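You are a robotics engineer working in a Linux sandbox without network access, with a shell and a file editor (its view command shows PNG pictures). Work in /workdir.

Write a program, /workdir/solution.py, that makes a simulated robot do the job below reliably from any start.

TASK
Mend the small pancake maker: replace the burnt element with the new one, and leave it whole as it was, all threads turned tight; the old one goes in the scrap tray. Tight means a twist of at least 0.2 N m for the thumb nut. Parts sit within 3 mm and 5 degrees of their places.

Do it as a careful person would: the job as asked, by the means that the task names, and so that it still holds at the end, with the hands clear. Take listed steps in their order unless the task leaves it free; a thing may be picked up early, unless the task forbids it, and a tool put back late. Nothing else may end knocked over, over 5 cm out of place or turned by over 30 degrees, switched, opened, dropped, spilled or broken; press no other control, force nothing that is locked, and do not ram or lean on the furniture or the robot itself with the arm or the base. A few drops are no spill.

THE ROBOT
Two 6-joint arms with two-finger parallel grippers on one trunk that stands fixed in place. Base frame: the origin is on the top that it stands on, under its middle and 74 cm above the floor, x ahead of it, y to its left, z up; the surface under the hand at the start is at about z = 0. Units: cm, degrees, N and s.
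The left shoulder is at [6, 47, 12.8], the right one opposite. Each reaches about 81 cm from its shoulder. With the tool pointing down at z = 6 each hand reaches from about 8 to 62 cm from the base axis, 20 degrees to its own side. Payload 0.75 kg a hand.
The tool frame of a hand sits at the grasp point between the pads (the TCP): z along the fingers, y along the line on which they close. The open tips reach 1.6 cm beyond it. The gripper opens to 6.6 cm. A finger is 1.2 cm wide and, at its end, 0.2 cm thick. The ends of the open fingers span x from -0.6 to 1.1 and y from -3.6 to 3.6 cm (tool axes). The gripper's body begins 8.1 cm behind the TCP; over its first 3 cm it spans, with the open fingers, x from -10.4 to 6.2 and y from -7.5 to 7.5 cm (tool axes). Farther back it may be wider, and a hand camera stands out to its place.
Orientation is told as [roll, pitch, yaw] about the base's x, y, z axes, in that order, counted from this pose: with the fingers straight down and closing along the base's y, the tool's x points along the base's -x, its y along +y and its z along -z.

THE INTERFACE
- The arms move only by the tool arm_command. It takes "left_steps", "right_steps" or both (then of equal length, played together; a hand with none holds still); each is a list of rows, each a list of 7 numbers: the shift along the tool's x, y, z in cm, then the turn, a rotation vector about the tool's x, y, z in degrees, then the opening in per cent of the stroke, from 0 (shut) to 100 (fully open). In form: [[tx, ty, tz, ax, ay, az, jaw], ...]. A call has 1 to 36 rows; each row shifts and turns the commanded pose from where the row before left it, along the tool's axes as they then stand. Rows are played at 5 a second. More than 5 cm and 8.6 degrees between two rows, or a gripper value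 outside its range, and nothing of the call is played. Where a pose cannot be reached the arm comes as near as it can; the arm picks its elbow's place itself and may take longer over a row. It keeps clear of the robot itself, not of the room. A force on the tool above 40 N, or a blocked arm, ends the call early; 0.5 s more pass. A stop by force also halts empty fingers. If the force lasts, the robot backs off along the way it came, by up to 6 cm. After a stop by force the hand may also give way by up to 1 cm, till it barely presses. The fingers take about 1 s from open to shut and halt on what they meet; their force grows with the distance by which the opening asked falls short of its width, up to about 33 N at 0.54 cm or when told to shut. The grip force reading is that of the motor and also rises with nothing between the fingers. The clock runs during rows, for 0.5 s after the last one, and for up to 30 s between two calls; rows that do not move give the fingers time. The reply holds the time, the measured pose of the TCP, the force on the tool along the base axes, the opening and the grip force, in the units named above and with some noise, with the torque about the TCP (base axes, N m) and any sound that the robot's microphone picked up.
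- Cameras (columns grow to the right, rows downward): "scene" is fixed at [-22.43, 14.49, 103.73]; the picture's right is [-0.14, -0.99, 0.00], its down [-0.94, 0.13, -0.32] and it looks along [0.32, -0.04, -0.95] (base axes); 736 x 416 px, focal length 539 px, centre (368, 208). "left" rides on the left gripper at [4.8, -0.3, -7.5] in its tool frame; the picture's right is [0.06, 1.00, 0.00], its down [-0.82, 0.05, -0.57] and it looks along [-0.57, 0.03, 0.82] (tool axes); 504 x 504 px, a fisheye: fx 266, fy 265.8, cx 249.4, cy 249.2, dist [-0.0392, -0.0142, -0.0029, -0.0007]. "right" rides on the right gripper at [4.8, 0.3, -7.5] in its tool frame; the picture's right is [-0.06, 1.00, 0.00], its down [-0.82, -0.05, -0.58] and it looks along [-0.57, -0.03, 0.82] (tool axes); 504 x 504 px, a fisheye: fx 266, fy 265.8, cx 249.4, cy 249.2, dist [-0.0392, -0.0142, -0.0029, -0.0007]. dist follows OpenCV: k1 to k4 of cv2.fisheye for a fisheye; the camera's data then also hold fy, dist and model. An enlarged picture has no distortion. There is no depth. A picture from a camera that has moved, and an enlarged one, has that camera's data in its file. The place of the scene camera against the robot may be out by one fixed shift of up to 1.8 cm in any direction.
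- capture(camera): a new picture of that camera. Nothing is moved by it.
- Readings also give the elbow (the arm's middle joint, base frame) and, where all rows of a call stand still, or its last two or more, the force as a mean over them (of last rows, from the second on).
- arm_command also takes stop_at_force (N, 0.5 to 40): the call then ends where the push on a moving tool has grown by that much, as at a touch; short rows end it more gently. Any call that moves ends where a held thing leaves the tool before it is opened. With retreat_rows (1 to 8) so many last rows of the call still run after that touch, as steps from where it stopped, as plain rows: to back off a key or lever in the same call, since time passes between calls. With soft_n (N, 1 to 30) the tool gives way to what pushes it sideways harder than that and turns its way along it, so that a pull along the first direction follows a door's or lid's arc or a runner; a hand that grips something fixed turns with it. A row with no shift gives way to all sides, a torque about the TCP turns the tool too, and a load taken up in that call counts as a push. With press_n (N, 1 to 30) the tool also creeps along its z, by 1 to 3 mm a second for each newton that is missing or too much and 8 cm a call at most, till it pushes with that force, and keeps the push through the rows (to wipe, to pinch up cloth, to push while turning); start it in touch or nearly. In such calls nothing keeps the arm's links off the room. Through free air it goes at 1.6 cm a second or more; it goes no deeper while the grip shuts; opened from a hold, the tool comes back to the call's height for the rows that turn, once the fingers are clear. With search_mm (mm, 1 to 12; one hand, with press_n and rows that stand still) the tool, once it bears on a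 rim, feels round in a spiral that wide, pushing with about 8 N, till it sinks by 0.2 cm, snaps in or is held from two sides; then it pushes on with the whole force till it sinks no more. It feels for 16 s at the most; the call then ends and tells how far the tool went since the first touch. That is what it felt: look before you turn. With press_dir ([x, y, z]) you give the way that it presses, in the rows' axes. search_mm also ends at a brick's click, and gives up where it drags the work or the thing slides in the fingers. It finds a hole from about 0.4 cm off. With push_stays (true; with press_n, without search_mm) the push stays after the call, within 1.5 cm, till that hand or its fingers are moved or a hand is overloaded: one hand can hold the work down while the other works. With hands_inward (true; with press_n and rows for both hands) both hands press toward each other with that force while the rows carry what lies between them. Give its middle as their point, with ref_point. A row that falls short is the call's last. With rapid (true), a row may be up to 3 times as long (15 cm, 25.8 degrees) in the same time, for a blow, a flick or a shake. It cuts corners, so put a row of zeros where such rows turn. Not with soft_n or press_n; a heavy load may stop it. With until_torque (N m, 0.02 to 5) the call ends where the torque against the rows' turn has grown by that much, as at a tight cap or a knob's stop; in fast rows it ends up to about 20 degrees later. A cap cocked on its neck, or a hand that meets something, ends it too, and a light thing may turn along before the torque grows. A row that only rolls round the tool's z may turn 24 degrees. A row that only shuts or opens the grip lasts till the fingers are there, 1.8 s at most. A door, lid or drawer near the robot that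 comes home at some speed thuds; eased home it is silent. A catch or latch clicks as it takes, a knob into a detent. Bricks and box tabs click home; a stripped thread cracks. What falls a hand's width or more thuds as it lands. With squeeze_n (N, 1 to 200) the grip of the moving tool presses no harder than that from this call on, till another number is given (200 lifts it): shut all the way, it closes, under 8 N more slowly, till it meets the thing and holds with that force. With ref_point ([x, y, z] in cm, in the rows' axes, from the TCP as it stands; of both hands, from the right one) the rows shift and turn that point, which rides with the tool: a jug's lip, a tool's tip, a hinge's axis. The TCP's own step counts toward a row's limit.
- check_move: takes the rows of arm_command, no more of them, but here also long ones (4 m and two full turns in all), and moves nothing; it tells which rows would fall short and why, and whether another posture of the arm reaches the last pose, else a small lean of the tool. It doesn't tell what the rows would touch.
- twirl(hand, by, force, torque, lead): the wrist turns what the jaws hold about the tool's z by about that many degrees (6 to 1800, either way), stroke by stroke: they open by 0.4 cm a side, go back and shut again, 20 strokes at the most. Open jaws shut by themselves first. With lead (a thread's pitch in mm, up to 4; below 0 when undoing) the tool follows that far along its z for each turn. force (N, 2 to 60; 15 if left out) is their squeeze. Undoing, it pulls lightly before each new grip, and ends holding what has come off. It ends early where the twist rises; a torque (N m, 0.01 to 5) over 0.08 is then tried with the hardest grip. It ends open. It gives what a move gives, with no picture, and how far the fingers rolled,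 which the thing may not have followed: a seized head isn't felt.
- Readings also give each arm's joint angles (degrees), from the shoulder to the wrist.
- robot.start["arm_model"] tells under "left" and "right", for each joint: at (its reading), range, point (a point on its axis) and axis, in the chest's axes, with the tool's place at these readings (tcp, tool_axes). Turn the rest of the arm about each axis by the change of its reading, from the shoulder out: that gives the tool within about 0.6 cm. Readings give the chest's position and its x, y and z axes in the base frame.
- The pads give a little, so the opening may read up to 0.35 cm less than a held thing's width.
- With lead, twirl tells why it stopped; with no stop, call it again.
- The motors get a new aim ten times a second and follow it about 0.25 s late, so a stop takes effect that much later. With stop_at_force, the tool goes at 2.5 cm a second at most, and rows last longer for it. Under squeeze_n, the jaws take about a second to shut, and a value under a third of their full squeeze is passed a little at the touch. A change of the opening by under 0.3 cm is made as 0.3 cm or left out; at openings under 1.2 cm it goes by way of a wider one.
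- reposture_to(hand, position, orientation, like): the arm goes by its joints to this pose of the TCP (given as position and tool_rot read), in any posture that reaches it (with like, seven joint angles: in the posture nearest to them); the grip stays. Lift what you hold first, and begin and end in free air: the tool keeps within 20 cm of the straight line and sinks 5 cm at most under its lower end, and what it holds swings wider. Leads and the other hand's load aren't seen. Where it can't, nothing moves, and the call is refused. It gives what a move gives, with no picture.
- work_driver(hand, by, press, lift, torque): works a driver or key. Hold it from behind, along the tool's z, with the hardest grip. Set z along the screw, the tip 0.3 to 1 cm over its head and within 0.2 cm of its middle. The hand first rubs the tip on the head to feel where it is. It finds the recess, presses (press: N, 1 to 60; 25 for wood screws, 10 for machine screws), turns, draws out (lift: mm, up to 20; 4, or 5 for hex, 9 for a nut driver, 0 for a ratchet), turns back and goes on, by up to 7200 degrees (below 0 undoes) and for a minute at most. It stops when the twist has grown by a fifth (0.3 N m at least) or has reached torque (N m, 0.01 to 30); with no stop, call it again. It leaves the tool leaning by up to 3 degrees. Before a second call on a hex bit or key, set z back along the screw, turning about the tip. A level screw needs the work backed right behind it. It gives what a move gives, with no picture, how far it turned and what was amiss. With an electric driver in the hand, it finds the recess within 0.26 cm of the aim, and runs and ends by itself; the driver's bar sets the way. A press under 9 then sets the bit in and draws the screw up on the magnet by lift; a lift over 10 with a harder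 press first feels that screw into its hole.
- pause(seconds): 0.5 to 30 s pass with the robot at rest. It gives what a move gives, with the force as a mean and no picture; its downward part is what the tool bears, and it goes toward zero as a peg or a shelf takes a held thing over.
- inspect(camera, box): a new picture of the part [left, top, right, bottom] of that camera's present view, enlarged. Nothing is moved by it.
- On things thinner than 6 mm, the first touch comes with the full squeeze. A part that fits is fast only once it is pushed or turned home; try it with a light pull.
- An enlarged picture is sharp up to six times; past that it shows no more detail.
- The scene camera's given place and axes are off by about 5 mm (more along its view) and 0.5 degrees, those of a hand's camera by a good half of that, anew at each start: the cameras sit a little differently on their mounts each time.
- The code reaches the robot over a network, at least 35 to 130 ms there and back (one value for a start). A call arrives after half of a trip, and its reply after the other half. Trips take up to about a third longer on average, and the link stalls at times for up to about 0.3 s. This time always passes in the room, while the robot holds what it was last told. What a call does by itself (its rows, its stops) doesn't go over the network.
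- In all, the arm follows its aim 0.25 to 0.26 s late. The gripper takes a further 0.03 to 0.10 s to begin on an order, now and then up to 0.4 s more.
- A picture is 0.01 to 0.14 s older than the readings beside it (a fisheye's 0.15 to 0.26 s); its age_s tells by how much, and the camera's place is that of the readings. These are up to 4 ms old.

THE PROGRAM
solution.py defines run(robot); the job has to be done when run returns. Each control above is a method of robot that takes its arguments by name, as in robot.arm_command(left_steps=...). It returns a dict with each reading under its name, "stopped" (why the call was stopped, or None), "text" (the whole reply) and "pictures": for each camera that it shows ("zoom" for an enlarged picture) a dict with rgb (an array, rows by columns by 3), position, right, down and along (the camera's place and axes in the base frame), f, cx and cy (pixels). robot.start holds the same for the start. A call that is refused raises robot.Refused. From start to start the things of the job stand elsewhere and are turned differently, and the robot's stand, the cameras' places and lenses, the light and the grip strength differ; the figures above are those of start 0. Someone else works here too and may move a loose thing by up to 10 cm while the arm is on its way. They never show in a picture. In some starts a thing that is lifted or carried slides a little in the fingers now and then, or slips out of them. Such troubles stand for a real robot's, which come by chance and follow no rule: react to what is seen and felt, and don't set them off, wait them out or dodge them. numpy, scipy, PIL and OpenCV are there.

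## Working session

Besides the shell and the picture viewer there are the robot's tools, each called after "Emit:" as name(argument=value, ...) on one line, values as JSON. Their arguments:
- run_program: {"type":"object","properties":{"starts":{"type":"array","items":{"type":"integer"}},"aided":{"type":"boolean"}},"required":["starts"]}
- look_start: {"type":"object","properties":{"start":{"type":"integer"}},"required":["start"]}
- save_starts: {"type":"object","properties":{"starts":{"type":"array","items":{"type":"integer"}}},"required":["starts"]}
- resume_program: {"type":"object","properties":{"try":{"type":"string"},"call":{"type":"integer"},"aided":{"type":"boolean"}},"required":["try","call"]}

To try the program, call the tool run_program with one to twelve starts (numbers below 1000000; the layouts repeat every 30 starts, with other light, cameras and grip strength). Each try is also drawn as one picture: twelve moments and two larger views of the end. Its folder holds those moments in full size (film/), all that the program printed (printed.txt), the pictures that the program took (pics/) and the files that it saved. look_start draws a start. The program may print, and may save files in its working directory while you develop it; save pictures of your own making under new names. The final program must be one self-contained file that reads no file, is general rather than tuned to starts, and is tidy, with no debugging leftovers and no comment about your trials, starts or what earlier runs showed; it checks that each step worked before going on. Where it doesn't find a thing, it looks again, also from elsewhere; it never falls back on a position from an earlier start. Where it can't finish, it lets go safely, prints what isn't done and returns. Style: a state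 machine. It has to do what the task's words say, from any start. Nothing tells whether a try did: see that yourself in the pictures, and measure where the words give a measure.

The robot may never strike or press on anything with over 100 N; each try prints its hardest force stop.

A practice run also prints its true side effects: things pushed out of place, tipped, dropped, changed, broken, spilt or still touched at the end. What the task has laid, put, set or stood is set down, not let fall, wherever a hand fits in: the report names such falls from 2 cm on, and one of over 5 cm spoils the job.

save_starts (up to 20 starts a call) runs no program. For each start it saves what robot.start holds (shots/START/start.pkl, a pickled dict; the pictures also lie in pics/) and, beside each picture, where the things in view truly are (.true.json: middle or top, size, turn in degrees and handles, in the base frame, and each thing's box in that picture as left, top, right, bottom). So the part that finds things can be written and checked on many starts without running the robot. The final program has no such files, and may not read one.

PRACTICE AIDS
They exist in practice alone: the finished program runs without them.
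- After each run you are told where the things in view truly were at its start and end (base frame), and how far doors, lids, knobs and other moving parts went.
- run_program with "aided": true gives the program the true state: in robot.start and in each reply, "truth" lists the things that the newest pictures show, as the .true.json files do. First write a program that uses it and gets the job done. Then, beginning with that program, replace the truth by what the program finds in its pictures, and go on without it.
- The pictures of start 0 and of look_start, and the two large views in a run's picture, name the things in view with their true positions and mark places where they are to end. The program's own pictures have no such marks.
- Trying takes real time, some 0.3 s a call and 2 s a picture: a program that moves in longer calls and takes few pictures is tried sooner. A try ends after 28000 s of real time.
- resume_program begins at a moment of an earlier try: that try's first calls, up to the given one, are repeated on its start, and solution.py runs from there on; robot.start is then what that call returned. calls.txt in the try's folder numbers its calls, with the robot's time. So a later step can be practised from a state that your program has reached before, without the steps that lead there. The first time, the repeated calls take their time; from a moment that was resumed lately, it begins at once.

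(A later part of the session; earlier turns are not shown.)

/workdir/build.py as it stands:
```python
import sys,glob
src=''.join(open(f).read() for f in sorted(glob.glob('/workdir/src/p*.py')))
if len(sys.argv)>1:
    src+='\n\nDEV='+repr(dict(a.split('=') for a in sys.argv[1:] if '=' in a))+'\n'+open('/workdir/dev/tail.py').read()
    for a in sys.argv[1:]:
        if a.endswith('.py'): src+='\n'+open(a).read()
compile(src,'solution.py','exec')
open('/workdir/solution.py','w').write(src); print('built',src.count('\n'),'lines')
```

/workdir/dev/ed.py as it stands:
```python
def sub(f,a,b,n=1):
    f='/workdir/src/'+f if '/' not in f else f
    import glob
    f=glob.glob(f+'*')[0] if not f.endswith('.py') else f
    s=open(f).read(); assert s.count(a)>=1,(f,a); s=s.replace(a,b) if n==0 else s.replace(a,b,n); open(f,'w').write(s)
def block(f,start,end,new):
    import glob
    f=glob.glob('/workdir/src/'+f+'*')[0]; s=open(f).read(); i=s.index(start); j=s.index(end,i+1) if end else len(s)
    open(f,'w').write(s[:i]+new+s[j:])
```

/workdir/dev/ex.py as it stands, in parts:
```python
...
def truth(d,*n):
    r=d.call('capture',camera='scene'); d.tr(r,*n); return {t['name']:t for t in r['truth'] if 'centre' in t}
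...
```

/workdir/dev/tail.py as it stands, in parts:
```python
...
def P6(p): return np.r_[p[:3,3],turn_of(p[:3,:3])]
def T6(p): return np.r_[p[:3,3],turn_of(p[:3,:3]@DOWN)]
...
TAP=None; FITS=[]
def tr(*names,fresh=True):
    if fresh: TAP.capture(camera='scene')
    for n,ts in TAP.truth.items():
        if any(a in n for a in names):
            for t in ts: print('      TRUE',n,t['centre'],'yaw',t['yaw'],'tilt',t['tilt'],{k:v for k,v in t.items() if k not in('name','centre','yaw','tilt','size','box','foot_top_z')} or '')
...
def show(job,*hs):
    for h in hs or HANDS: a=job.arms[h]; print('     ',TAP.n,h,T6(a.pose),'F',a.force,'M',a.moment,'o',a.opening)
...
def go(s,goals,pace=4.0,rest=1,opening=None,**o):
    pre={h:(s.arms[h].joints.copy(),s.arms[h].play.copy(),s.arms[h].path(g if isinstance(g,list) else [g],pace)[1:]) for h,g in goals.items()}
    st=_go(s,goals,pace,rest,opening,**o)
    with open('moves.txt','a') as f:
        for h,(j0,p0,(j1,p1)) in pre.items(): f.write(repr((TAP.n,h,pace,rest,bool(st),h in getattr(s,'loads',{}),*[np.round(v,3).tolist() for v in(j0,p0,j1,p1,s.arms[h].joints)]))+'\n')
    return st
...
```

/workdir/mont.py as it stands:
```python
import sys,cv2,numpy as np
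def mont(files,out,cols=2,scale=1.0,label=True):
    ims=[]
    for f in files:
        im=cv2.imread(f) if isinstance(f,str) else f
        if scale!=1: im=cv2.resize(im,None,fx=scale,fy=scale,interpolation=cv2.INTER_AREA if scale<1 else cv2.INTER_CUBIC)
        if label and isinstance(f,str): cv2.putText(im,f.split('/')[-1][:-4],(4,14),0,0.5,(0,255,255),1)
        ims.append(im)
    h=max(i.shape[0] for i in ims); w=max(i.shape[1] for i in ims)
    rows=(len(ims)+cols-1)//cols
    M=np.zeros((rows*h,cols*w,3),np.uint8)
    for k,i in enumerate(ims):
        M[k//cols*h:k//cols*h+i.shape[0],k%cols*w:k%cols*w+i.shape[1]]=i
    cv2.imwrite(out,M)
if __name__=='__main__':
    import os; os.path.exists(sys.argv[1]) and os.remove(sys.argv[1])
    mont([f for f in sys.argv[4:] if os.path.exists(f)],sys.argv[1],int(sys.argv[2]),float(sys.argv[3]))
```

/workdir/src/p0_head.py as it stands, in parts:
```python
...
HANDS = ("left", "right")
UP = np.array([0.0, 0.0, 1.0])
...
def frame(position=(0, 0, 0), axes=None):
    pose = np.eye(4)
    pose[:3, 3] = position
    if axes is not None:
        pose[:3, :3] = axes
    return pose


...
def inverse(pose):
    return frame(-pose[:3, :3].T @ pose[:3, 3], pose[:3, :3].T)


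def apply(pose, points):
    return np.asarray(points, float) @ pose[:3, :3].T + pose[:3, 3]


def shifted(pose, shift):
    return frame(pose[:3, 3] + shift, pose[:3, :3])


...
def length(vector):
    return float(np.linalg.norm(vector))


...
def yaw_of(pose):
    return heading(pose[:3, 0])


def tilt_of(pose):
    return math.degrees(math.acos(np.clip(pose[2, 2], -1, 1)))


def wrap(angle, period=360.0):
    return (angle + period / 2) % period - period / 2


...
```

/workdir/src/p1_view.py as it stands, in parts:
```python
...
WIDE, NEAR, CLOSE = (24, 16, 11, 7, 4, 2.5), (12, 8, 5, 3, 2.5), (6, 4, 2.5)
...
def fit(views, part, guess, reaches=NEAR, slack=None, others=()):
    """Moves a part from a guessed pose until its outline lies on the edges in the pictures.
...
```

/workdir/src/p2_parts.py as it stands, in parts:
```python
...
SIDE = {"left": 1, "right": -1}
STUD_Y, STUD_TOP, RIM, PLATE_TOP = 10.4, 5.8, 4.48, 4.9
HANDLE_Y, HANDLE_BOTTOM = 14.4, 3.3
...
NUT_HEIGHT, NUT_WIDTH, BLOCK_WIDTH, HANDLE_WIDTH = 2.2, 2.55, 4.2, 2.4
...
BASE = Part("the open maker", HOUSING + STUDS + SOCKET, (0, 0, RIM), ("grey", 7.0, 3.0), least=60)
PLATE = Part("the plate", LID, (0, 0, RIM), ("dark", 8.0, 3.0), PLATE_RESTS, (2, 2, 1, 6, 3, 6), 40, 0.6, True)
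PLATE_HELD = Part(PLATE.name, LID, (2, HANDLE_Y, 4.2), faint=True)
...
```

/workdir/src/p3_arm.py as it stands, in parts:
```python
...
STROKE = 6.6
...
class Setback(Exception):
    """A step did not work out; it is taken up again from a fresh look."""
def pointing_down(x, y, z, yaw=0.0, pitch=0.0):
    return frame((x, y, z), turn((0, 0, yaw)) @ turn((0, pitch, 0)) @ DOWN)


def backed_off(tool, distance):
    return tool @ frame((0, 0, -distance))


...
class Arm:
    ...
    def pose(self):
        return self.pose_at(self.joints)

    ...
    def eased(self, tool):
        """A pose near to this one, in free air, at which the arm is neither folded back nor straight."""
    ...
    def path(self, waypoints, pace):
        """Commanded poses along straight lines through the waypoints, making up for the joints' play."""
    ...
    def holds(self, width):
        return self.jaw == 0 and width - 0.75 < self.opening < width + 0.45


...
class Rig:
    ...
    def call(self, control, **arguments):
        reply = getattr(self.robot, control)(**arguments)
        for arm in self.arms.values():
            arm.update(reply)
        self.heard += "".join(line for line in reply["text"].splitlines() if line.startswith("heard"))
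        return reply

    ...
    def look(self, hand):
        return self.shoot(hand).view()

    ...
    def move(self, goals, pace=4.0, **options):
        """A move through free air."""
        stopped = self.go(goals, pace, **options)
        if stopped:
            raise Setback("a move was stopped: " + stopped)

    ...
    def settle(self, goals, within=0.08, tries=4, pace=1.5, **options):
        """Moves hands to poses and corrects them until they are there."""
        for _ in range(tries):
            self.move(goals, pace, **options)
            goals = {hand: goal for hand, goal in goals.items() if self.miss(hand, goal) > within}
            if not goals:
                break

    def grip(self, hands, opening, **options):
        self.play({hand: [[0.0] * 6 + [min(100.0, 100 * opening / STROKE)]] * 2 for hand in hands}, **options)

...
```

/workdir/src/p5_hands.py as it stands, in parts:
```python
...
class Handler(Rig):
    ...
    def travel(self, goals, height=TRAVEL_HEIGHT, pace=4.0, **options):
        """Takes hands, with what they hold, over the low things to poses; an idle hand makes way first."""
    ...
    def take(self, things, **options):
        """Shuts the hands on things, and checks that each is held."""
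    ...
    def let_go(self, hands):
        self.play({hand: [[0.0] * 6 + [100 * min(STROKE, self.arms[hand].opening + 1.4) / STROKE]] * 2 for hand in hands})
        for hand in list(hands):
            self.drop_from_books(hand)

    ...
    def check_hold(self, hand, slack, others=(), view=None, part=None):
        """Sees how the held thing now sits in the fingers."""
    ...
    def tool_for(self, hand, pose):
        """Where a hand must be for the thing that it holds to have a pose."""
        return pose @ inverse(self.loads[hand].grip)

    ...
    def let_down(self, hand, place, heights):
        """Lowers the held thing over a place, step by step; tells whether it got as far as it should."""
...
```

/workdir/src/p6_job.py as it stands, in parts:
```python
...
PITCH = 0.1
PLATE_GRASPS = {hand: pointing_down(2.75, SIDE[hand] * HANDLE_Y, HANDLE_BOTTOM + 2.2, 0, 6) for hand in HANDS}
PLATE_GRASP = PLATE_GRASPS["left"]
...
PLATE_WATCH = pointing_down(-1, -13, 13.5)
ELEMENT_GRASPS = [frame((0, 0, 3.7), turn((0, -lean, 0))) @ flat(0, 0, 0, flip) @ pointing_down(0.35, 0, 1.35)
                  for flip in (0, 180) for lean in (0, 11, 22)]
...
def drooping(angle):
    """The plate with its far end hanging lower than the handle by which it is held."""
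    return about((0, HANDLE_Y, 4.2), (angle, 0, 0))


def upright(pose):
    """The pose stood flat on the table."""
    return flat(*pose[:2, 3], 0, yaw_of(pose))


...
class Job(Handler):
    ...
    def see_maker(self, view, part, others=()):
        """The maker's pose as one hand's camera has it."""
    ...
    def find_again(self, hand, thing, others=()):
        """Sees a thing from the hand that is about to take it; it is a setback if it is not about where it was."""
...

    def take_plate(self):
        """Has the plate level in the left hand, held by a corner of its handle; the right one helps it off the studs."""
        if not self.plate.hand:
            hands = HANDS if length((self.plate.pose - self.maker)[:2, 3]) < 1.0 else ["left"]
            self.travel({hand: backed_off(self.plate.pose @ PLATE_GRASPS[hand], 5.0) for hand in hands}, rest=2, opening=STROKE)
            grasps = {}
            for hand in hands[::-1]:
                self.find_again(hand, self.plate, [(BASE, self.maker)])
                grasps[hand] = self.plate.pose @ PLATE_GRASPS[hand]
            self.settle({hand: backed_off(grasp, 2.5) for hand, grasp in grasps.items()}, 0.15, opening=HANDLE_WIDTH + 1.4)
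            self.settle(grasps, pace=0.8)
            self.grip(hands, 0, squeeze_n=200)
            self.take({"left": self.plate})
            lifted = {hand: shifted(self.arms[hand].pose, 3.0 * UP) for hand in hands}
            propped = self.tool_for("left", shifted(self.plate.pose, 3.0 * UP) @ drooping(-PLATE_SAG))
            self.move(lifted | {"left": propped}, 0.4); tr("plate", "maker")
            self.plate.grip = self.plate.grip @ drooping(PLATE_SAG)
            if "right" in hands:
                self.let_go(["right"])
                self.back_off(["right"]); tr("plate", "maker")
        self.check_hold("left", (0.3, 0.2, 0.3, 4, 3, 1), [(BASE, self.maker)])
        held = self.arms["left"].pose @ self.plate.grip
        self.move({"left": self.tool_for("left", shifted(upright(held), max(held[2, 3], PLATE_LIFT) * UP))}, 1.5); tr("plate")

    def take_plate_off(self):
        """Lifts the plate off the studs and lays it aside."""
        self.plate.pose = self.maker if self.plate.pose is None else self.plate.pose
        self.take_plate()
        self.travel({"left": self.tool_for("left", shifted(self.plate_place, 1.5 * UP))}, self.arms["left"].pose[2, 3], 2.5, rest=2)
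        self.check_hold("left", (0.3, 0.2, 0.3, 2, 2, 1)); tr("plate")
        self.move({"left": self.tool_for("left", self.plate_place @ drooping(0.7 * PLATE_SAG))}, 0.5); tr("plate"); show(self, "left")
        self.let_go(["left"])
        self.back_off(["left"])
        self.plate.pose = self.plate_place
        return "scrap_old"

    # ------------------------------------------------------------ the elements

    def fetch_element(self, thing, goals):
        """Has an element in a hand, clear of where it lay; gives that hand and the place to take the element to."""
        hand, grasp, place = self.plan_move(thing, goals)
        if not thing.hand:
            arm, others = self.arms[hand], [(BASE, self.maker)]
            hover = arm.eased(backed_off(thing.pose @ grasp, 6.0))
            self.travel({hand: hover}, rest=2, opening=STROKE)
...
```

```bash
cd /workdir && cat > /tmp/e.py <<'EOF'
import sys; sys.path.insert(0,'dev')
from ed import *
block('p6','PLATE_GRASPS = {','ELEMENT_GRASPS','''PLATE_GRASPS = {hand: pointing_down(2.25, SIDE[hand] * HANDLE_Y, HANDLE_BOTTOM + 2.35, 0, 8) for hand in HANDS}
PLATE_GRASP = PLATE_GRASPS["left"]
BESIDE = frame((1.0, 0, 0))
PLATE_SAG, PLATE_LIFT = 2.5, 3.8
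PLATE_WATCH = pointing_down(-1, -13, 13.5)
PLATE_IN_HAND, PLATE_LYING = (0.3, 0.1, 0.25, 6, 6, 2), (1, 0.3, 0.1, 0.2, 0.2, 2)
''')
block('p6','    def take_plate(self):','    # ------------------------------------------------------------ the elements','''    def take_plate(self):
        """Has the plate level in the left hand, held by its handle close to the strap; the right one helps it off the maker."""
        arm, plate = self.arms["left"], self.plate
        if not plate.hand:
            hands = HANDS if length((plate.pose - self.maker)[:2, 3]) < 3.0 else ["left"]
            self.travel({hand: backed_off(plate.pose @ PLATE_GRASPS[hand], 5.5) for hand in hands}, rest=2, opening=STROKE)
            seen = {}
            for hand in hands[::-1]:
                self.find_again(hand, plate, [(BASE, self.maker)])
                seen[hand] = plate.pose
            beside = {hand: seen[hand] @ BESIDE @ PLATE_GRASPS[hand] for hand in hands}
            self.settle({hand: backed_off(beside[hand], 3.0) for hand in hands}, 0.15, opening=HANDLE_WIDTH + 1.0)
            self.move(beside, 1.0)
            self.settle({hand: seen[hand] @ PLATE_GRASPS[hand] for hand in hands}, tries=2, pace=0.3)
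            self.grip(hands, 0, squeeze_n=200)
            self.take({"left": plate})
            self.check_hold("left", PLATE_LYING, [(BASE, self.maker)])
            print("grip", T6(inverse(plate.grip)))
            lifted = {hand: shifted(self.arms[hand].pose, 3.0 * UP) for hand in hands}
            propped = self.tool_for("left", shifted(arm.pose @ plate.grip, 3.0 * UP) @ drooping(-PLATE_SAG))
            self.move(lifted | {"left": propped}, 0.4); tr("plate", "maker")
            plate.grip = plate.grip @ drooping(PLATE_SAG)
            if "right" in hands:
                self.release_handle("right"); tr("plate", "maker")
        for _ in range(3):
            self.check_hold("left", PLATE_IN_HAND, [(BASE, self.maker)], part=PLATE_HELD)
            held = arm.pose @ plate.grip
            self.move({"left": self.tool_for("left", shifted(upright(held), max(held[2, 3], PLATE_LIFT) * UP))}, 1.5, rest=2); tr("plate")
            if tilt_of(held) < 2.0:
                break

    def release_handle(self, hand):
        self.let_go([hand])
        beside = self.arms[hand].pose @ frame((-0.6, 0, 0))
        self.move({hand: [beside, self.arms[hand].eased(backed_off(beside, 4.0))]}, 2.0, rest=0)

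    def take_plate_off(self):
        """Lifts the plate off the studs and lays it aside."""
        self.plate.pose = self.maker if self.plate.pose is None else self.plate.pose
        self.take_plate()
        self.travel({"left": self.tool_for("left", shifted(self.plate_place, 1.5 * UP))}, self.arms["left"].pose[2, 3], 2.5, rest=2)
        self.check_hold("left", PLATE_IN_HAND, part=PLATE_HELD); tr("plate")
        self.lay_plate(self.plate_place)
        return "scrap_old"

    def lay_plate(self, place):
        """Lets the plate down till it bears, takes its weight off the wrist and lets go."""
        arm = self.arms["left"]
        self.move({"left": [self.tool_for("left", place), place @ PLATE_GRASP]}, 0.5); tr("plate"); show(self, "left")
        self.release_handle("left")
        self.plate.pose = place

    def see_plate_over_maker(self):
        """Sees from both hands how the held plate lies to the maker; gives the maker's pose for the left hand."""
        views = [self.look(hand) for hand in HANDS[::-1]]
        held = views[1].tool @ self.plate.grip
        watched, maker = [self.see_maker(view, BASE, [(PLATE, held)]) for view in views]
        views[0].pose = maker @ inverse(watched) @ views[0].pose
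        found = fit(views, PLATE_HELD, held, NEAR, PLATE_IN_HAND, [(BASE, maker)])
        if not found.good or not self.arms["left"].holds(HANDLE_WIDTH):
            raise Setback("the plate is not seen over the maker")
        self.plate.grip = inverse(views[1].tool) @ found.pose
        print("rel", P6(inverse(maker) @ found.pose), "holes", apply(inverse(maker) @ found.pose, [[0, STUD_Y, RIM], [0, -STUD_Y, RIM]]).ravel())
        return maker

    def put_plate_on(self):
        """Brings the plate back and lets its holes down over the studs, while the right hand watches the far one."""
        self.take_plate()
        self.travel({"left": self.tool_for("left", self.maker @ frame((2.0, 0, PLATE_LIFT))), "right": self.maker @ PLATE_WATCH},
                    self.arms["left"].pose[2, 3], 2.5, rest=2, opening=None)
        for height in (2.2, 1.7, 1.5):
            maker = self.see_plate_over_maker(); tr("plate", "maker")
            self.move({"left": self.tool_for("left", shifted(maker, height * UP))}, 0.4, rest=2)
        maker = self.see_plate_over_maker(); tr("plate", "maker")
        self.let_down("left", maker, (1.1, 0.7, 0.3)); tr("plate", "maker")
        self.see_plate_over_maker()
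        self.lay_plate(maker); tr("plate", "maker")
        return "fit_nuts"

''')
EOF
python3 /tmp/e.py && python3 build.py ck=24:put_plate_on stop=fit_nuts
```

```text
built 1596 lines
```

Emit:
resume_program(try="024_start18", call=173, aided=true)

```text
start 18: the program ran to its end; ended at 505 s after 158 calls; force stops 0; side effects: pm plate is still touched; picture: runs/029_start18/film.png
truly, at the start (base frame, cm): well plate middle [27.0, 11.0, 4.2], turned -90.0 degrees; new element middle [6.7, -22.5, 1.5], turned -59.0 degrees; thumb nut middle [27.0, 21.4, 6.0], turned -90.0 degrees; thumb nut middle [27.0, 0.6, 6.0], turned -90.0 degrees; scrap tray top [37.0, -16.5, 0.4], turned -90.0 degrees; leaflet middle [51.8, 19.7, 13.3], turned -84.0 degrees; scrap tray middle [37.0, -16.5, 1.8], turned -90.0 degrees; card insert middle [20.0, -16.0, 1.4], turned -90.0 degrees; small pancake maker middle [26.8, 11.0, 2.9], turned -90.0 degrees
truly, at the end (base frame, cm): well plate middle [27.1, 10.6, 6.7], turned -91.0 degrees; new element middle [26.7, 10.9, 2.9], turned -91.0 degrees; thumb nut middle [31.1, 35.0, 1.1], turned -163.0 degrees; thumb nut middle [32.9, -1.1, 1.1], turned 176.0 degrees; burnt element middle [37.2, -16.7, 1.9], turned 90.0 degrees; scrap tray top [37.0, -16.5, 0.4], turned -90.0 degrees; small pancake maker middle [26.7, 10.9, 2.9], turned -90.0 degrees; leaflet middle [51.8, 19.7, 13.3], turned -84.0 degrees; card insert middle [20.0, -16.0, 1.4], turned -90.0 degrees; scrap tray middle [37.0, -16.5, 1.8], turned -90.0 degrees

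   (283) search BASE: none
put_plate_on: the open maker is not to be seen
== put_plate_on at call 285 t 442
   (286) fit PLATE_HELD: [26.4  10.77  2.22  0.15  0.3  -0.82] mid [28.63 25.13  6.44] share 1.00 n 91
      TRUE well plate [26.8, 10.8, 7.7] yaw -91.0 tilt 1 
   (291) fit BASE: [26.69 11.07  0.    0.38 -0.37 -1.38] mid [26.66 11.04  4.48] share 0.97 n 146
   (291) fit BASE: [26.55 10.93 -0.01 -0.27 -0.21 -1.17] mid [26.54 10.95  4.47] share 0.89 n 70
   (291) fit PLATE_HELD: [28.89 10.72  4.13 -1.11 -2.22 -0.41] mid [30.83 25.19  8.13] share 0.91 n 201
rel [ 2.36 -0.18  4.14 -0.82 -2.02  0.76] holes [  2.06  10.28   8.46   2.33 -10.51   8.76]
      TRUE well plate [29.1, 10.7, 8.3] yaw -90.0 tilt 1 
      TRUE small pancake maker [26.7, 10.9, 2.9] yaw -90.0 tilt 0 
   (295) fit BASE: [26.67 11.04  0.06  0.07  0.03 -1.24] mid [26.68 11.04  4.54] share 0.87 n 53 BAD
   (295) fit BASE: [26.68 11.04  0.08  0.16  0.03 -1.25] mid [26.68 11.03  4.56] share 0.89 n 54 BAD
   (295) search BASE: none
   (297) search BASE: none
   (299) search BASE: none
   (301) search BASE: none
   (303) search BASE: none
   (305) search BASE: none
   (307) search BASE: none
put_plate_on: the open maker is not to be seen
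== put_plate_on at call 309 t 474
   (310) fit PLATE_HELD: [26.21 10.95  1.77  0.47  1.61 -1.33] mid [28.66 25.26  6.03] share 1.00 n 90
      TRUE well plate [26.6, 10.9, 8.2] yaw -91.0 tilt 1 
   (315) fit BASE: [26.68 11.06 -0.08  0.41 -0.21 -1.26] mid [26.66 11.02  4.4 ] share 0.95 n 146
   (315) fit BASE: [26.55 10.89 -0.02 -0.27 -0.22 -1.1 ] mid [26.54 10.92  4.46] share 0.90 n 65
   (315) fit PLATE_HELD: [28.58 10.98  3.8  -0.72 -0.73 -0.76] mid [30.72 25.41  7.85] share 0.96 n 212
rel [ 2.04  0.11  3.82 -0.45 -0.52  0.34] holes [  1.94  10.55   8.21   2.06 -10.25   8.38]
      TRUE well plate [28.9, 11.0, 7.9] yaw -90.0 tilt 1 
      TRUE small pancake maker [26.7, 10.9, 2.9] yaw -90.0 tilt 0 
   (319) fit BASE: [26.69 11.02  0.04  0.15 -0.01 -1.3 ] mid [26.69 11.01  4.52] share 0.98 n 64
   (319) fit BASE: [26.54 10.95  0.01 -0.2  -0.04 -0.68] mid [26.54 10.97  4.49] share 0.87 n 41 BAD
   (319) fit BASE: [26.53 10.93 -0.01 -0.25 -0.05 -0.5 ] mid [26.53 10.95  4.47] share 0.89 n 40 BAD
   (319) search BASE: none
   (321) search BASE: none
   (323) search BASE: none
   (325) search BASE: none
   (327) search BASE: none
   (329) search BASE: none
   (331) search BASE: none
put_plate_on: the open maker is not to be seen
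END call 331 t 505.2 real 372
```

```bash
cd /workdir && head -42 runs/029_start18/printed.txt | cut -c1-170; ls runs/029_start18/fits | head -24 | tr '\n' ' '
```

```text
resumed /workdir/runs/024_start18/ck_173_put_plate_on.pkl
== put_plate_on at call 173 t 290
   (175) fit PLATE: [ 12.67  25.23  -3.16  -0.76  -0.46 -60.56] mid [12.67 25.29  1.32] share 0.94 n 112
   (181) fit PLATE: [ 12.74  25.32  -3.08  -0.73  -0.35 -60.23] mid [12.75 25.38  1.4 ] share 0.88 n 65
grip [ 2.55 14.39  5.59  0.14  7.69 -0.53]
      TRUE well plate [13.0, 25.1, 3.9] yaw -149.0 tilt 1 
      TRUE small pancake maker [26.7, 10.9, 2.9] yaw -90.0 tilt 0 
   (184) fit PLATE_HELD: [ 12.88  25.27  -0.54   0.29  -0.52 -59.59] mid [26.27 30.84  3.8 ] share 1.00 n 75
      TRUE well plate [13.0, 25.2, 8.1] yaw -149.0 tilt 1 
   (189) fit BASE: [26.68 11.07 -0.04  0.35 -0.34 -1.4 ] mid [26.66 11.05  4.44] share 0.93 n 143
   (189) fit BASE: [26.56 10.96 -0.06 -0.23 -0.18 -1.02] mid [26.55 10.98  4.42] share 0.97 n 70
   (189) fit PLATE_HELD: [28.94 11.18  3.81 -0.43 -2.45 -0.59] mid [30.91 25.59  7.98] share 0.91 n 170
rel [ 2.39  0.24  3.86 -0.18 -2.27  0.42] holes [  2.14  10.65   8.3    2.29 -10.15   8.37]
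      TRUE well plate [29.1, 11.1, 8.0] yaw -90.0 tilt 1 
      TRUE small pancake maker [26.7, 10.9, 2.9] yaw -90.0 tilt 0 
   (193) fit BASE: [26.66 11.06  0.02  0.03  0.06 -1.22] mid [26.67 11.06  4.5 ] share 0.93 n 54 BAD
   (193) fit BASE: [26.66 11.06  0.02  0.06  0.09 -1.23] mid [26.67 11.05  4.5 ] share 0.93 n 54 BAD
   (193) search BASE: none
   (195) search BASE: none
   (197) search BASE: none
   (199) search BASE: none
   (201) search BASE: none
   (203) search BASE: none
   (205) search BASE: none
put_plate_on: the open maker is not to be seen
== put_plate_on at call 207 t 338
   (208) fit PLATE_HELD: [26.25 11.11  1.41  1.78 -0.83 -1.47] mid [28.56 25.31  6.09] share 0.97 n 76
      TRUE well plate [26.4, 11.1, 6.8] yaw -93.0 tilt 6 
   (211) fit PLATE_HELD: [26.07 11.75  2.5   6.33 -0.31 -3.26] mid [28.84 25.47  8.26] share 0.99 n 88
      TRUE well plate [26.5, 11.7, 7.6] yaw -93.0 tilt 2 
   (214) fit PLATE_HELD: [26.08 11.99  3.28  2.46  0.13 -3.4 ] mid [28.93 26.05  8.09] share 0.99 n 86
      TRUE well plate [26.4, 11.9, 8.1] yaw -93.0 tilt 1 
   (219) fit BASE: [26.69 11.06 -0.02  0.4  -0.28 -1.36] mid [26.67 11.03  4.46] share 0.96 n 145
   (219) fit BASE: [26.54 10.86 -0.07 -0.24 -0.25 -1.15] mid [26.52 10.88  4.41] share 0.90 n 71
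   (219) fit PLATE_HELD: [28.8  10.78  4.01 -1.12 -1.76 -0.98] mid [30.92 25.23  7.99] share 0.95 n 205
rel [ 2.29 -0.05  4.07 -0.86 -1.52  0.17] holes [  2.14  10.42   8.39   2.2  -10.38   8.7 ]
      TRUE well plate [29.0, 10.8, 8.2] yaw -91.0 tilt 1 
      TRUE small pancake maker [26.7, 10.9, 2.9] yaw -90.0 tilt 0 
   (223) fit BASE: [26.69 11.03  0.04  0.09  0.   -1.33] mid [26.69 11.02  4.52] share 0.97 n 58 BAD
   (223) fit BASE: [26.69 11.04  0.05  0.14 -0.   -1.33] mid [26.69 11.02  4.53] share 0.97 n 58 BAD
   (223) search BASE: none
   (225) search BASE: none
175_001_PLATE.jpg 181_002_PLATE.jpg 184_003_PLATE_HELD.jpg 189_004_BASE.jpg 189_005_BASE.jpg 189_006_PLATE_HELD.jpg 193_007_BASE.jpg 193_008_BASE.jpg 208_009_PLATE_HELD.jpg 211_010_PLATE_HELD.jpg 214_011_PLATE_HELD.jpg 219_012_BASE.jpg 219_013_BASE.jpg 219_014_PLATE_HELD.jpg 223_015_BASE.jpg 223_016_BASE.jpg 238_017_PLATE_HELD.jpg 243_018_BASE.jpg 243_019_BASE.jpg 243_020_PLATE_HELD.jpg 247_021_BASE.jpg 247_022_BASE.jpg 262_023_PLATE_HELD.jpg 267_024_BASE.jpg 
```

```bash
cd /workdir && F=runs/029_start18/fits; python3 mont.py /tmp/m.png 3 0.6 $F/189_004_BASE.jpg $F/189_005_BASE.jpg $F/189_006_PLATE_HELD.jpg $F/193_007_BASE.jpg $(ls $F/319*BASE.jpg | sed -n 2p) $F/175_001_PLATE.jpg
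```

```text
(no output)
```

View /tmp/m.png

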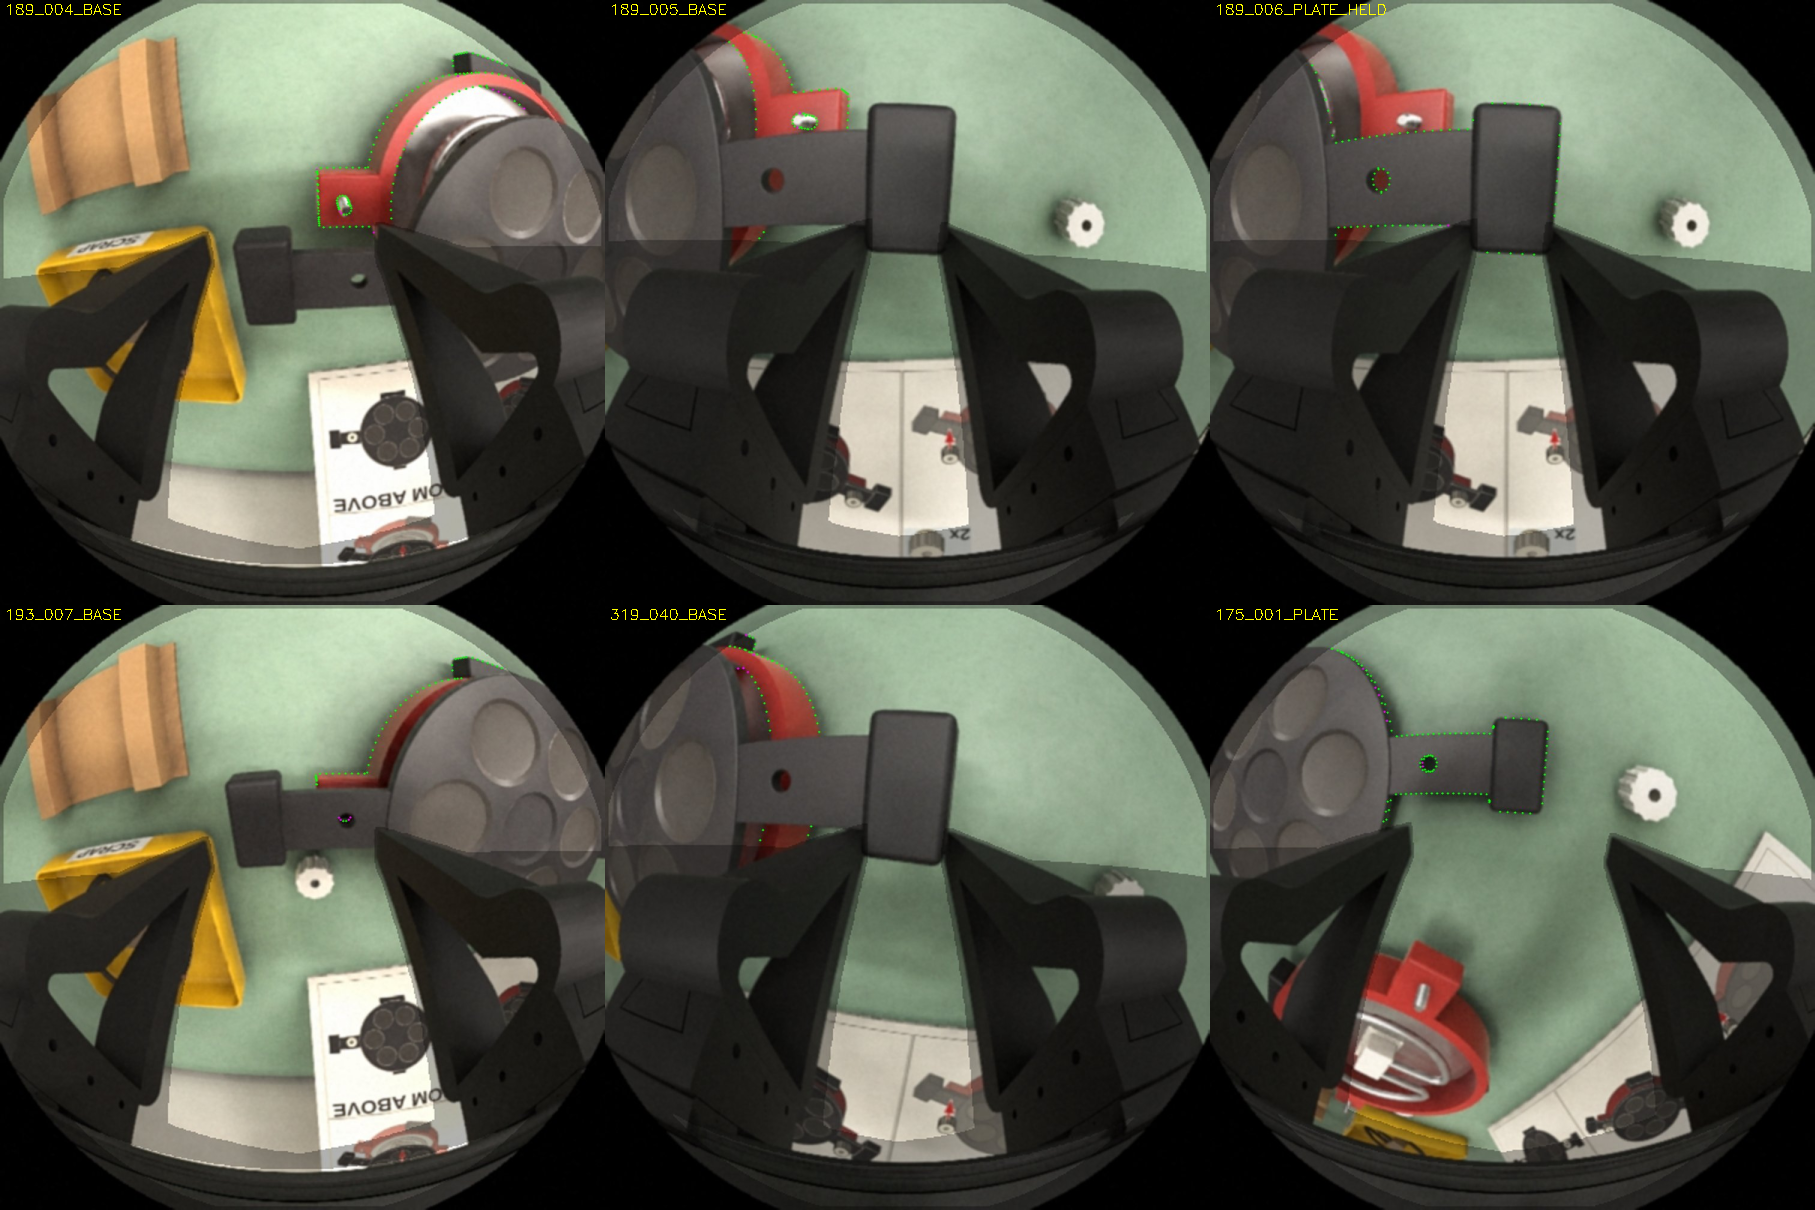

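```bash
cd /workdir && cat > /tmp/e.py <<'EOF'
import sys; sys.path.insert(0,'dev')
from ed import *
sub('p6','PLATE_WATCH = pointing_down(-1, -13, 13.5)','PLATE_WATCH = pointing_down(1, -13, 13.5)')
block('p6','    def see_plate_over_maker(self):','    # ------------------------------------------------------------ the elements','''    def watch_plate(self, makers, views=None):
        """Sees from both hands how the held plate lies to the maker, which each of them has seen before."""
        views = views or {hand: self.look(hand) for hand in HANDS}
        views["right"].pose = makers["left"] @ inverse(makers["right"]) @ views["right"].pose
        tool = views["left"].tool
        found = fit(list(views.values()), PLATE_HELD, tool @ self.plate.grip, NEAR, PLATE_IN_HAND, [(BASE, makers["left"])])
        if not found.good or not self.arms["left"].holds(HANDLE_WIDTH):
            raise Setback("the plate is not seen over the maker")
        self.plate.grip = inverse(tool) @ found.pose
        print("rel", P6(inverse(makers["left"]) @ found.pose), "holes", apply(inverse(makers["left"]) @ found.pose, [[0, STUD_Y, RIM], [0, -STUD_Y, RIM]]).ravel())
        return apply(inverse(makers["left"]) @ found.pose, HOLES) - HOLES

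    def put_plate_on(self):
        """Brings the plate back and lets its holes down over the studs, while the right hand watches the far one."""
        self.take_plate()
        self.travel({"left": self.tool_for("left", self.maker @ frame((2.0, 0, PLATE_LIFT))), "right": self.maker @ PLATE_WATCH},
                    self.arms["left"].pose[2, 3], 2.5, rest=2)
        views = {hand: self.look(hand) for hand in HANDS}
        held = views["left"].tool @ self.plate.grip
        makers = {hand: self.see_maker(views[hand], BASE, [(PLATE, held)]) for hand in HANDS[::-1]}
        maker = makers["left"]
        self.watch_plate(makers, views)
        for height in (2.3, 1.9, 1.6, 1.3, 1.0, 0.7, 0.4, 0.1):
            self.move({"left": self.tool_for("left", shifted(maker, height * UP))}, 0.4, rest=2); show(self, "left")
            self.watch_plate(makers); tr("plate")
        self.lay_plate(maker); tr("plate", "maker")
        return "fit_nuts"

''')
sub('p6','BESIDE = ','HOLES = np.array([[0, STUD_Y, RIM], [0, -STUD_Y, RIM]])\nBESIDE = ')
EOF
python3 /tmp/e.py && python3 build.py ck=24:put_plate_on stop=fit_nuts; cat > show.sh <<'EOF'
#!/bin/bash
# usage: show.sh RUNPREFIX [grep pattern] [max lines]
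cat /workdir/runs/$1*/printed.txt | grep -E "${2:-.}" | cut -c1-${4:-175} | head -${3:-70}
EOF
chmod +x show.sh
```

```text
built 1598 lines
```

Emit:
resume_program(try="024_start18", call=173, aided=true)

```text
start 18: the program ran to its end; ended at 381 s after 99 calls; force stops 0; side effects: none; picture: runs/030_start18/film.png
truly, at the start (base frame, cm): well plate middle [27.0, 11.0, 4.2], turned -90.0 degrees; new element middle [6.7, -22.5, 1.5], turned -59.0 degrees; thumb nut middle [27.0, 21.4, 6.0], turned -90.0 degrees; thumb nut middle [27.0, 0.6, 6.0], turned -90.0 degrees; scrap tray top [37.0, -16.5, 0.4], turned -90.0 degrees; leaflet middle [51.8, 19.7, 13.3], turned -84.0 degrees; scrap tray middle [37.0, -16.5, 1.8], turned -90.0 degrees; card insert middle [20.0, -16.0, 1.4], turned -90.0 degrees; small pancake maker middle [26.8, 11.0, 2.9], turned -90.0 degrees
truly, at the end (base frame, cm): well plate middle [26.9, 10.8, 4.2], turned -90.0 degrees; thumb nut middle [31.1, 35.0, 1.1], turned -163.0 degrees; thumb nut middle [32.9, -1.1, 1.1], turned 176.0 degrees; burnt element middle [37.2, -16.7, 1.9], turned 90.0 degrees; scrap tray top [37.0, -16.5, 0.4], turned -90.0 degrees; small pancake maker middle [26.7, 10.9, 2.9], turned -91.0 degrees; card insert middle [20.0, -16.0, 1.4], turned -90.0 degrees; scrap tray middle [37.0, -16.5, 1.8], turned -90.0 degrees; leaflet middle [51.8, 19.7, 13.3], turned -84.0 degrees
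left [ 29.59  25.43   7.02 -13.03  -1.22  -5.37] F [ 0.1  0.  -1.4] M [ 0.71 -0.05 -0.02] o 2.64
   (246) fit PLATE_HELD: [26.73 10.79  1.59 -0.61  0.06 -1.  ] mid [28.99 25.2   5.63] share 0.93 n 248
rel [ 0.15 -0.16  1.67 -0.45  0.24  0.19] holes [  0.13  10.28   6.07   0.2  -10.52   6.23]
      TRUE well plate [27.1, 10.8, 5.7] yaw -90.0 tilt 2 
      248 left [ 29.55  25.58   6.73 -12.41  -1.04  -5.33] F [ 0.7 -0.1 -2.9] M [ 0.64 -0.02 -0.01] o 2.64
   (250) fit PLATE_HELD: [26.59 11.    1.15  0.09  0.2  -1.31] mid [28.93 25.35  5.36] share 0.86 n 232
rel [-0.    0.06  1.24  0.25  0.4  -0.12] holes [  0.05  10.44   5.76   0.   -10.36   5.67]
      TRUE well plate [26.9, 10.9, 5.3] yaw -91.0 tilt 3 
      252 left [ 29.46  25.62   6.42 -12.7   -1.26  -5.22] F [-0.1  0.  -2.1] M [ 0.69 -0.07 -0.04] o 2.64
   (254) fit PLATE_HELD: [26.52 11.    0.9  -0.03  0.28 -1.17] mid [28.83 25.36  5.09] share 0.90 n 239
rel [-0.08  0.05  0.99  0.14  0.47  0.02] holes [ -0.04  10.44   5.5   -0.04 -10.36   5.45]
      TRUE well plate [26.9, 10.9, 5.1] yaw -91.0 tilt 3 
      256 left [ 29.55  25.56   6.18 -13.11  -1.93  -5.55] F [ 0.   0.  -2.4] M [ 0.69 -0.05  0.01] o 2.64
   (258) fit PLATE_HELD: [26.62 10.88  0.7  -0.36 -0.38 -1.44] mid [28.95 25.25  4.82] share 0.89 n 243
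rel [ 0.03 -0.06  0.79 -0.19 -0.19 -0.25] holes [  0.06  10.35   5.23  -0.03 -10.45   5.3 ]
      TRUE well plate [26.9, 10.9, 4.9] yaw -91.0 tilt 2 
      260 left [ 29.5   25.49   5.83 -12.87  -1.78  -5.11] F [-0.9  0.3 -0.7] M [ 0.46 -0.08 -0.09] o 2.64
   (262) fit PLATE_HELD: [26.74 10.81  0.3  -0.13 -1.05 -1.06] mid [28.93 25.18  4.51] share 0.90 n 243
rel [ 0.15 -0.13  0.39  0.05 -0.86  0.13] holes [  0.06  10.27   4.88   0.11 -10.53   4.86]
      TRUE well plate [27.0, 10.8, 4.5] yaw -91.0 tilt 2 
      264 left [ 29.47  25.52   5.61 -13.25  -1.15  -5.55] F [-0.3  1.   2.2] M [ 0.37 -0.2  -0.09] o 2.64
   (266) fit PLATE_HELD: [26.83 10.75  0.2  -1.06 -2.2  -0.87] mid [28.89 25.2   4.22] share 0.91 n 245
rel [ 0.24 -0.19  0.29 -0.86 -2.02  0.32] holes [  0.02  10.28   4.61   0.13 -10.52   4.92]
      TRUE well plate [27.0, 10.8, 4.4] yaw -90.0 tilt 1 
      TRUE well plate [26.9, 10.8, 4.2] yaw -90.0 tilt 0 
      269 left [29.5  25.3   5.71 -0.32  7.34 -0.89] F [-3.4  3.   1.5] M [-0.29 -0.18 -0.01] o 2.36
      TRUE well plate [26.9, 10.8, 4.2] yaw -90.0 tilt 0 
      TRUE small pancake maker [26.7, 10.9, 2.9] yaw -91.0 tilt 0 
== fit_nuts at call 272 t 381
END call 272 t 380.6 real 201
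```

```bash
cd /workdir && ./show.sh 030 . 62
```

```text
resumed /workdir/runs/024_start18/ck_173_put_plate_on.pkl
== put_plate_on at call 173 t 290
   (175) fit PLATE: [ 12.68  25.24  -3.19  -0.62  -0.6  -60.58] mid [12.67 25.3   1.29] share 0.95 n 113
   (182) fit PLATE: [ 12.68  25.27  -3.13  -0.63  -0.49 -60.33] mid [12.68 25.33  1.34] share 0.89 n 66
grip [ 2.54 14.39  5.57  0.1   8.36 -0.12]
      TRUE well plate [12.8, 25.2, 3.9] yaw -149.0 tilt 1 
      TRUE small pancake maker [26.7, 10.9, 2.9] yaw -90.0 tilt 0 
   (185) fit PLATE_HELD: [ 12.81  25.3   -0.6    0.23  -1.14 -59.58] mid [26.17 30.9   3.81] share 1.00 n 75
      TRUE well plate [13.0, 25.1, 8.3] yaw -149.0 tilt 1 
   (190) fit BASE: [26.66 11.08 -0.03  0.34 -0.31 -1.46] mid [26.64 11.05  4.45] share 0.90 n 123
   (190) fit BASE: [26.56 10.96 -0.05 -0.28 -0.21 -1.06] mid [26.54 10.99  4.43] share 0.99 n 67
   (190) fit PLATE_HELD: [28.79 11.22  3.74 -0.98 -0.99 -0.72] mid [30.9  25.66  7.73] share 0.98 n 180
rel [ 2.24  0.28  3.79 -0.7  -0.79  0.34] holes [  2.12  10.73   8.14   2.24 -10.07   8.4 ]
      191 left [29.59 25.5   7.74 -2.16  9.92 -0.38] F [ 5.1 -2.  -4.9] M [ 0.58 -0.02  0.2 ] o 2.51
   (193) fit PLATE_HELD: [27.81 11.4   1.06  4.84 -2.08  2.44] mid [29.02 25.46  6.52] share 0.90 n 215
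rel [ 1.25  0.46  1.11  5.14 -1.84  3.49] holes [  0.47  10.39   6.49   1.76 -10.29   4.65]
      TRUE well plate [28.0, 10.9, 5.2] yaw -87.0 tilt 5 
      195 left [29.39 25.37  7.21 -6.87 12.34 -3.97] F [ 1.  -0.3 -2.3] M [ 0.72 -0.02  0.12] o 2.6
   (197) fit PLATE_HELD: [27.33 11.04  1.12  3.01  2.03  3.54] mid [28.6  25.3   6.01] share 0.91 n 217
rel [0.77 0.08 1.17 3.28 2.26 4.6 ] holes [  0.14  10.18   6.25   1.78 -10.52   5.03]
      TRUE well plate [27.8, 10.7, 5.2] yaw -86.0 tilt 5 
      199 left [ 29.57  25.29   6.98  -9.91  10.33 -10.47] F [ 3.2 -2.3 -3.6] M [ 0.44 -0.08  0.06] o 2.6
   (201) fit PLATE_HELD: [26.03 10.88  1.72  0.55  3.83 -2.41] mid [28.91 25.14  5.89] share 0.37 n 88 BAD
put_plate_on: the plate is not seen over the maker
== put_plate_on at call 203 t 322
   (204) fit PLATE_HELD: [26.96 10.86  1.45  0.47  0.39  1.07] mid [28.72 25.26  5.75] share 0.96 n 88
      TRUE well plate [25.7, 11.1, 7.5] yaw -94.0 tilt 9 
   (209) fit BASE: [26.69 11.09 -0.01  0.3  -0.23 -1.09] mid [26.67 11.07  4.47] share 0.50 n 69 BAD
   (209) fit BASE: [26.69 11.1   0.02  0.44 -0.33 -1.09] mid [26.67 11.06  4.5 ] share 0.52 n 71 BAD
   (209) search BASE: none
   (211) search BASE: none
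   (213) search BASE: none
   (215) search BASE: none
   (217) search BASE: none
   (219) search BASE: none
   (221) search BASE: none
put_plate_on: the open maker is not to be seen
== put_plate_on at call 223 t 349
   (224) fit PLATE_HELD: [27.13 11.3   3.51  2.75  4.44 -6.37] mid [31.05 25.16  8.16] share 0.86 n 79
      TRUE well plate [26.9, 11.3, 8.2] yaw -97.0 tilt 5 
   (227) fit PLATE_HELD: [26.35 11.35  3.9  -0.29  3.34 -7.29] mid [30.4  25.38  7.85] share 0.93 n 101
      TRUE well plate [26.2, 11.4, 8.2] yaw -99.0 tilt 4 
   (230) fit PLATE_HELD: [25.76 11.55  3.83  0.97  2.53 -9.27] mid [30.24 25.35  8.13] share 0.97 n 112
      TRUE well plate [25.9, 11.5, 8.2] yaw -99.0 tilt 2 
   (235) fit BASE: [26.68 11.09 -0.09  0.23 -0.42 -1.27] mid [26.65 11.07  4.39] share 0.93 n 124
   (235) fit BASE: [26.59 10.94 -0.09 -0.17 -0.19 -1.19] mid [26.58 10.96  4.39] share 0.92 n 70
   (235) fit PLATE_HELD: [28.45 10.89  4.1  -1.01  0.96 -1.68] mid [30.94 25.29  8.01] share 0.94 n 203
rel [ 1.87 -0.03  4.18 -0.86  1.14 -0.48] holes [  2.04  10.44   8.5    1.87 -10.36   8.81]
      236 left [ 29.46  25.49   7.69 -12.73  -2.23  -6.2 ] F [ 3.6 -2.3 -4.3] M [ 0.6  -0.02  0.  ] o 2.64
   (238) fit PLATE_HELD: [26.55 10.9   2.16 -0.35 -1.13 -1.63] mid [28.87 25.26  6.31] share 0.91 n 236
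rel [-0.04 -0.05  2.24 -0.17 -0.95 -0.44] holes [ -0.03  10.36   6.69  -0.19 -10.44   6.75]
      TRUE well plate [26.8, 10.8, 6.3] yaw -91.0 tilt 1 
      240 left [ 29.42  25.57   7.36 -12.38  -1.57  -5.92] F [-3.   1.5 -4.7] M [ 0.57 -0.23 -0.04] o 2.64
   (242) fit PLATE_HELD: [26.5  11.01  1.79  0.04 -0.52 -1.5 ] mid [28.84 25.35  6.02] share 0.90 n 238
rel [-0.09  0.06  1.88  0.21 -0.33 -0.31] holes [ -0.06  10.45   6.39  -0.17 -10.35   6.32]
      TRUE well plate [26.8, 10.9, 5.9] yaw -91.0 tilt 2 
      244 left [ 29.59  25.43   7.02 -13.03  -1.22  -5.37] F [ 0.1  0.  -1.4] M [ 0.71 -0.05 -0.02] o 2.64
   (246) fit PLATE_HELD: [26.73 10.79  1.59 -0.61  0.06 -1.  ] mid [28.99 25.2   5.63] share 0.93 n 248
rel [ 0.15 -0.16  1.67 -0.45  0.24  0.19] holes [  0.13  10.28   6.07   0.2  -10.52   6.23]
      TRUE well plate [27.1, 10.8, 5.7] yaw -90.0 tilt 2 
      248 left [ 29.55  25.58   6.73 -12.41  -1.04  -5.33] F [ 0.7 -0.1 -2.9] M [ 0.64 -0.02 -0.01] o 2.64
   (250) fit PLATE_HELD: [26.59 11.    1.15  0.09  0.2  -1.31] mid [28.93 25.35  5.36] share 0.86 n 232
```

```bash
cd /workdir && cat > /tmp/t.py <<'EOF'
def dev_put_plate_on(self):
    arm=self.arms['left']
    self.take_plate()
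    g0=self.plate.grip
    def rep(k):
        TAP.capture(camera='scene'); t=TAP.truth['well plate'][0]; P=arm.pose@g0; mid=apply(P,(0,0,4.2)); dz=t['centre'][2]-mid[2]
        print(k,'t',TAP.t,'SAG',round(-np.degrees(dz/14.4),1),'tilt',t['tilt'],'dyaw',round(wrap(t['yaw']+90-yaw_of(P)),1),'open',arm.opening,TAP.last['left_grip_force'],arm.moment)
    rep('start')
    for i in range(4): self.call('pause',seconds=8); rep('pause')
    top=arm.pose
    for pace in(.4,.4,1.5,1.5,2.5,2.5):
        self.move({'left':shifted(top,-1.5*UP)},pace,rest=2); rep('down %s'%pace)
        self.move({'left':top},pace,rest=2); rep('up')
    self.look('left')
    for i in range(2): self.call('pause',seconds=8); rep('pause')
EOF
python3 build.py ck=24:put_plate_on stop=fit_nuts /tmp/t.py
```

```text
built 1614 lines
```

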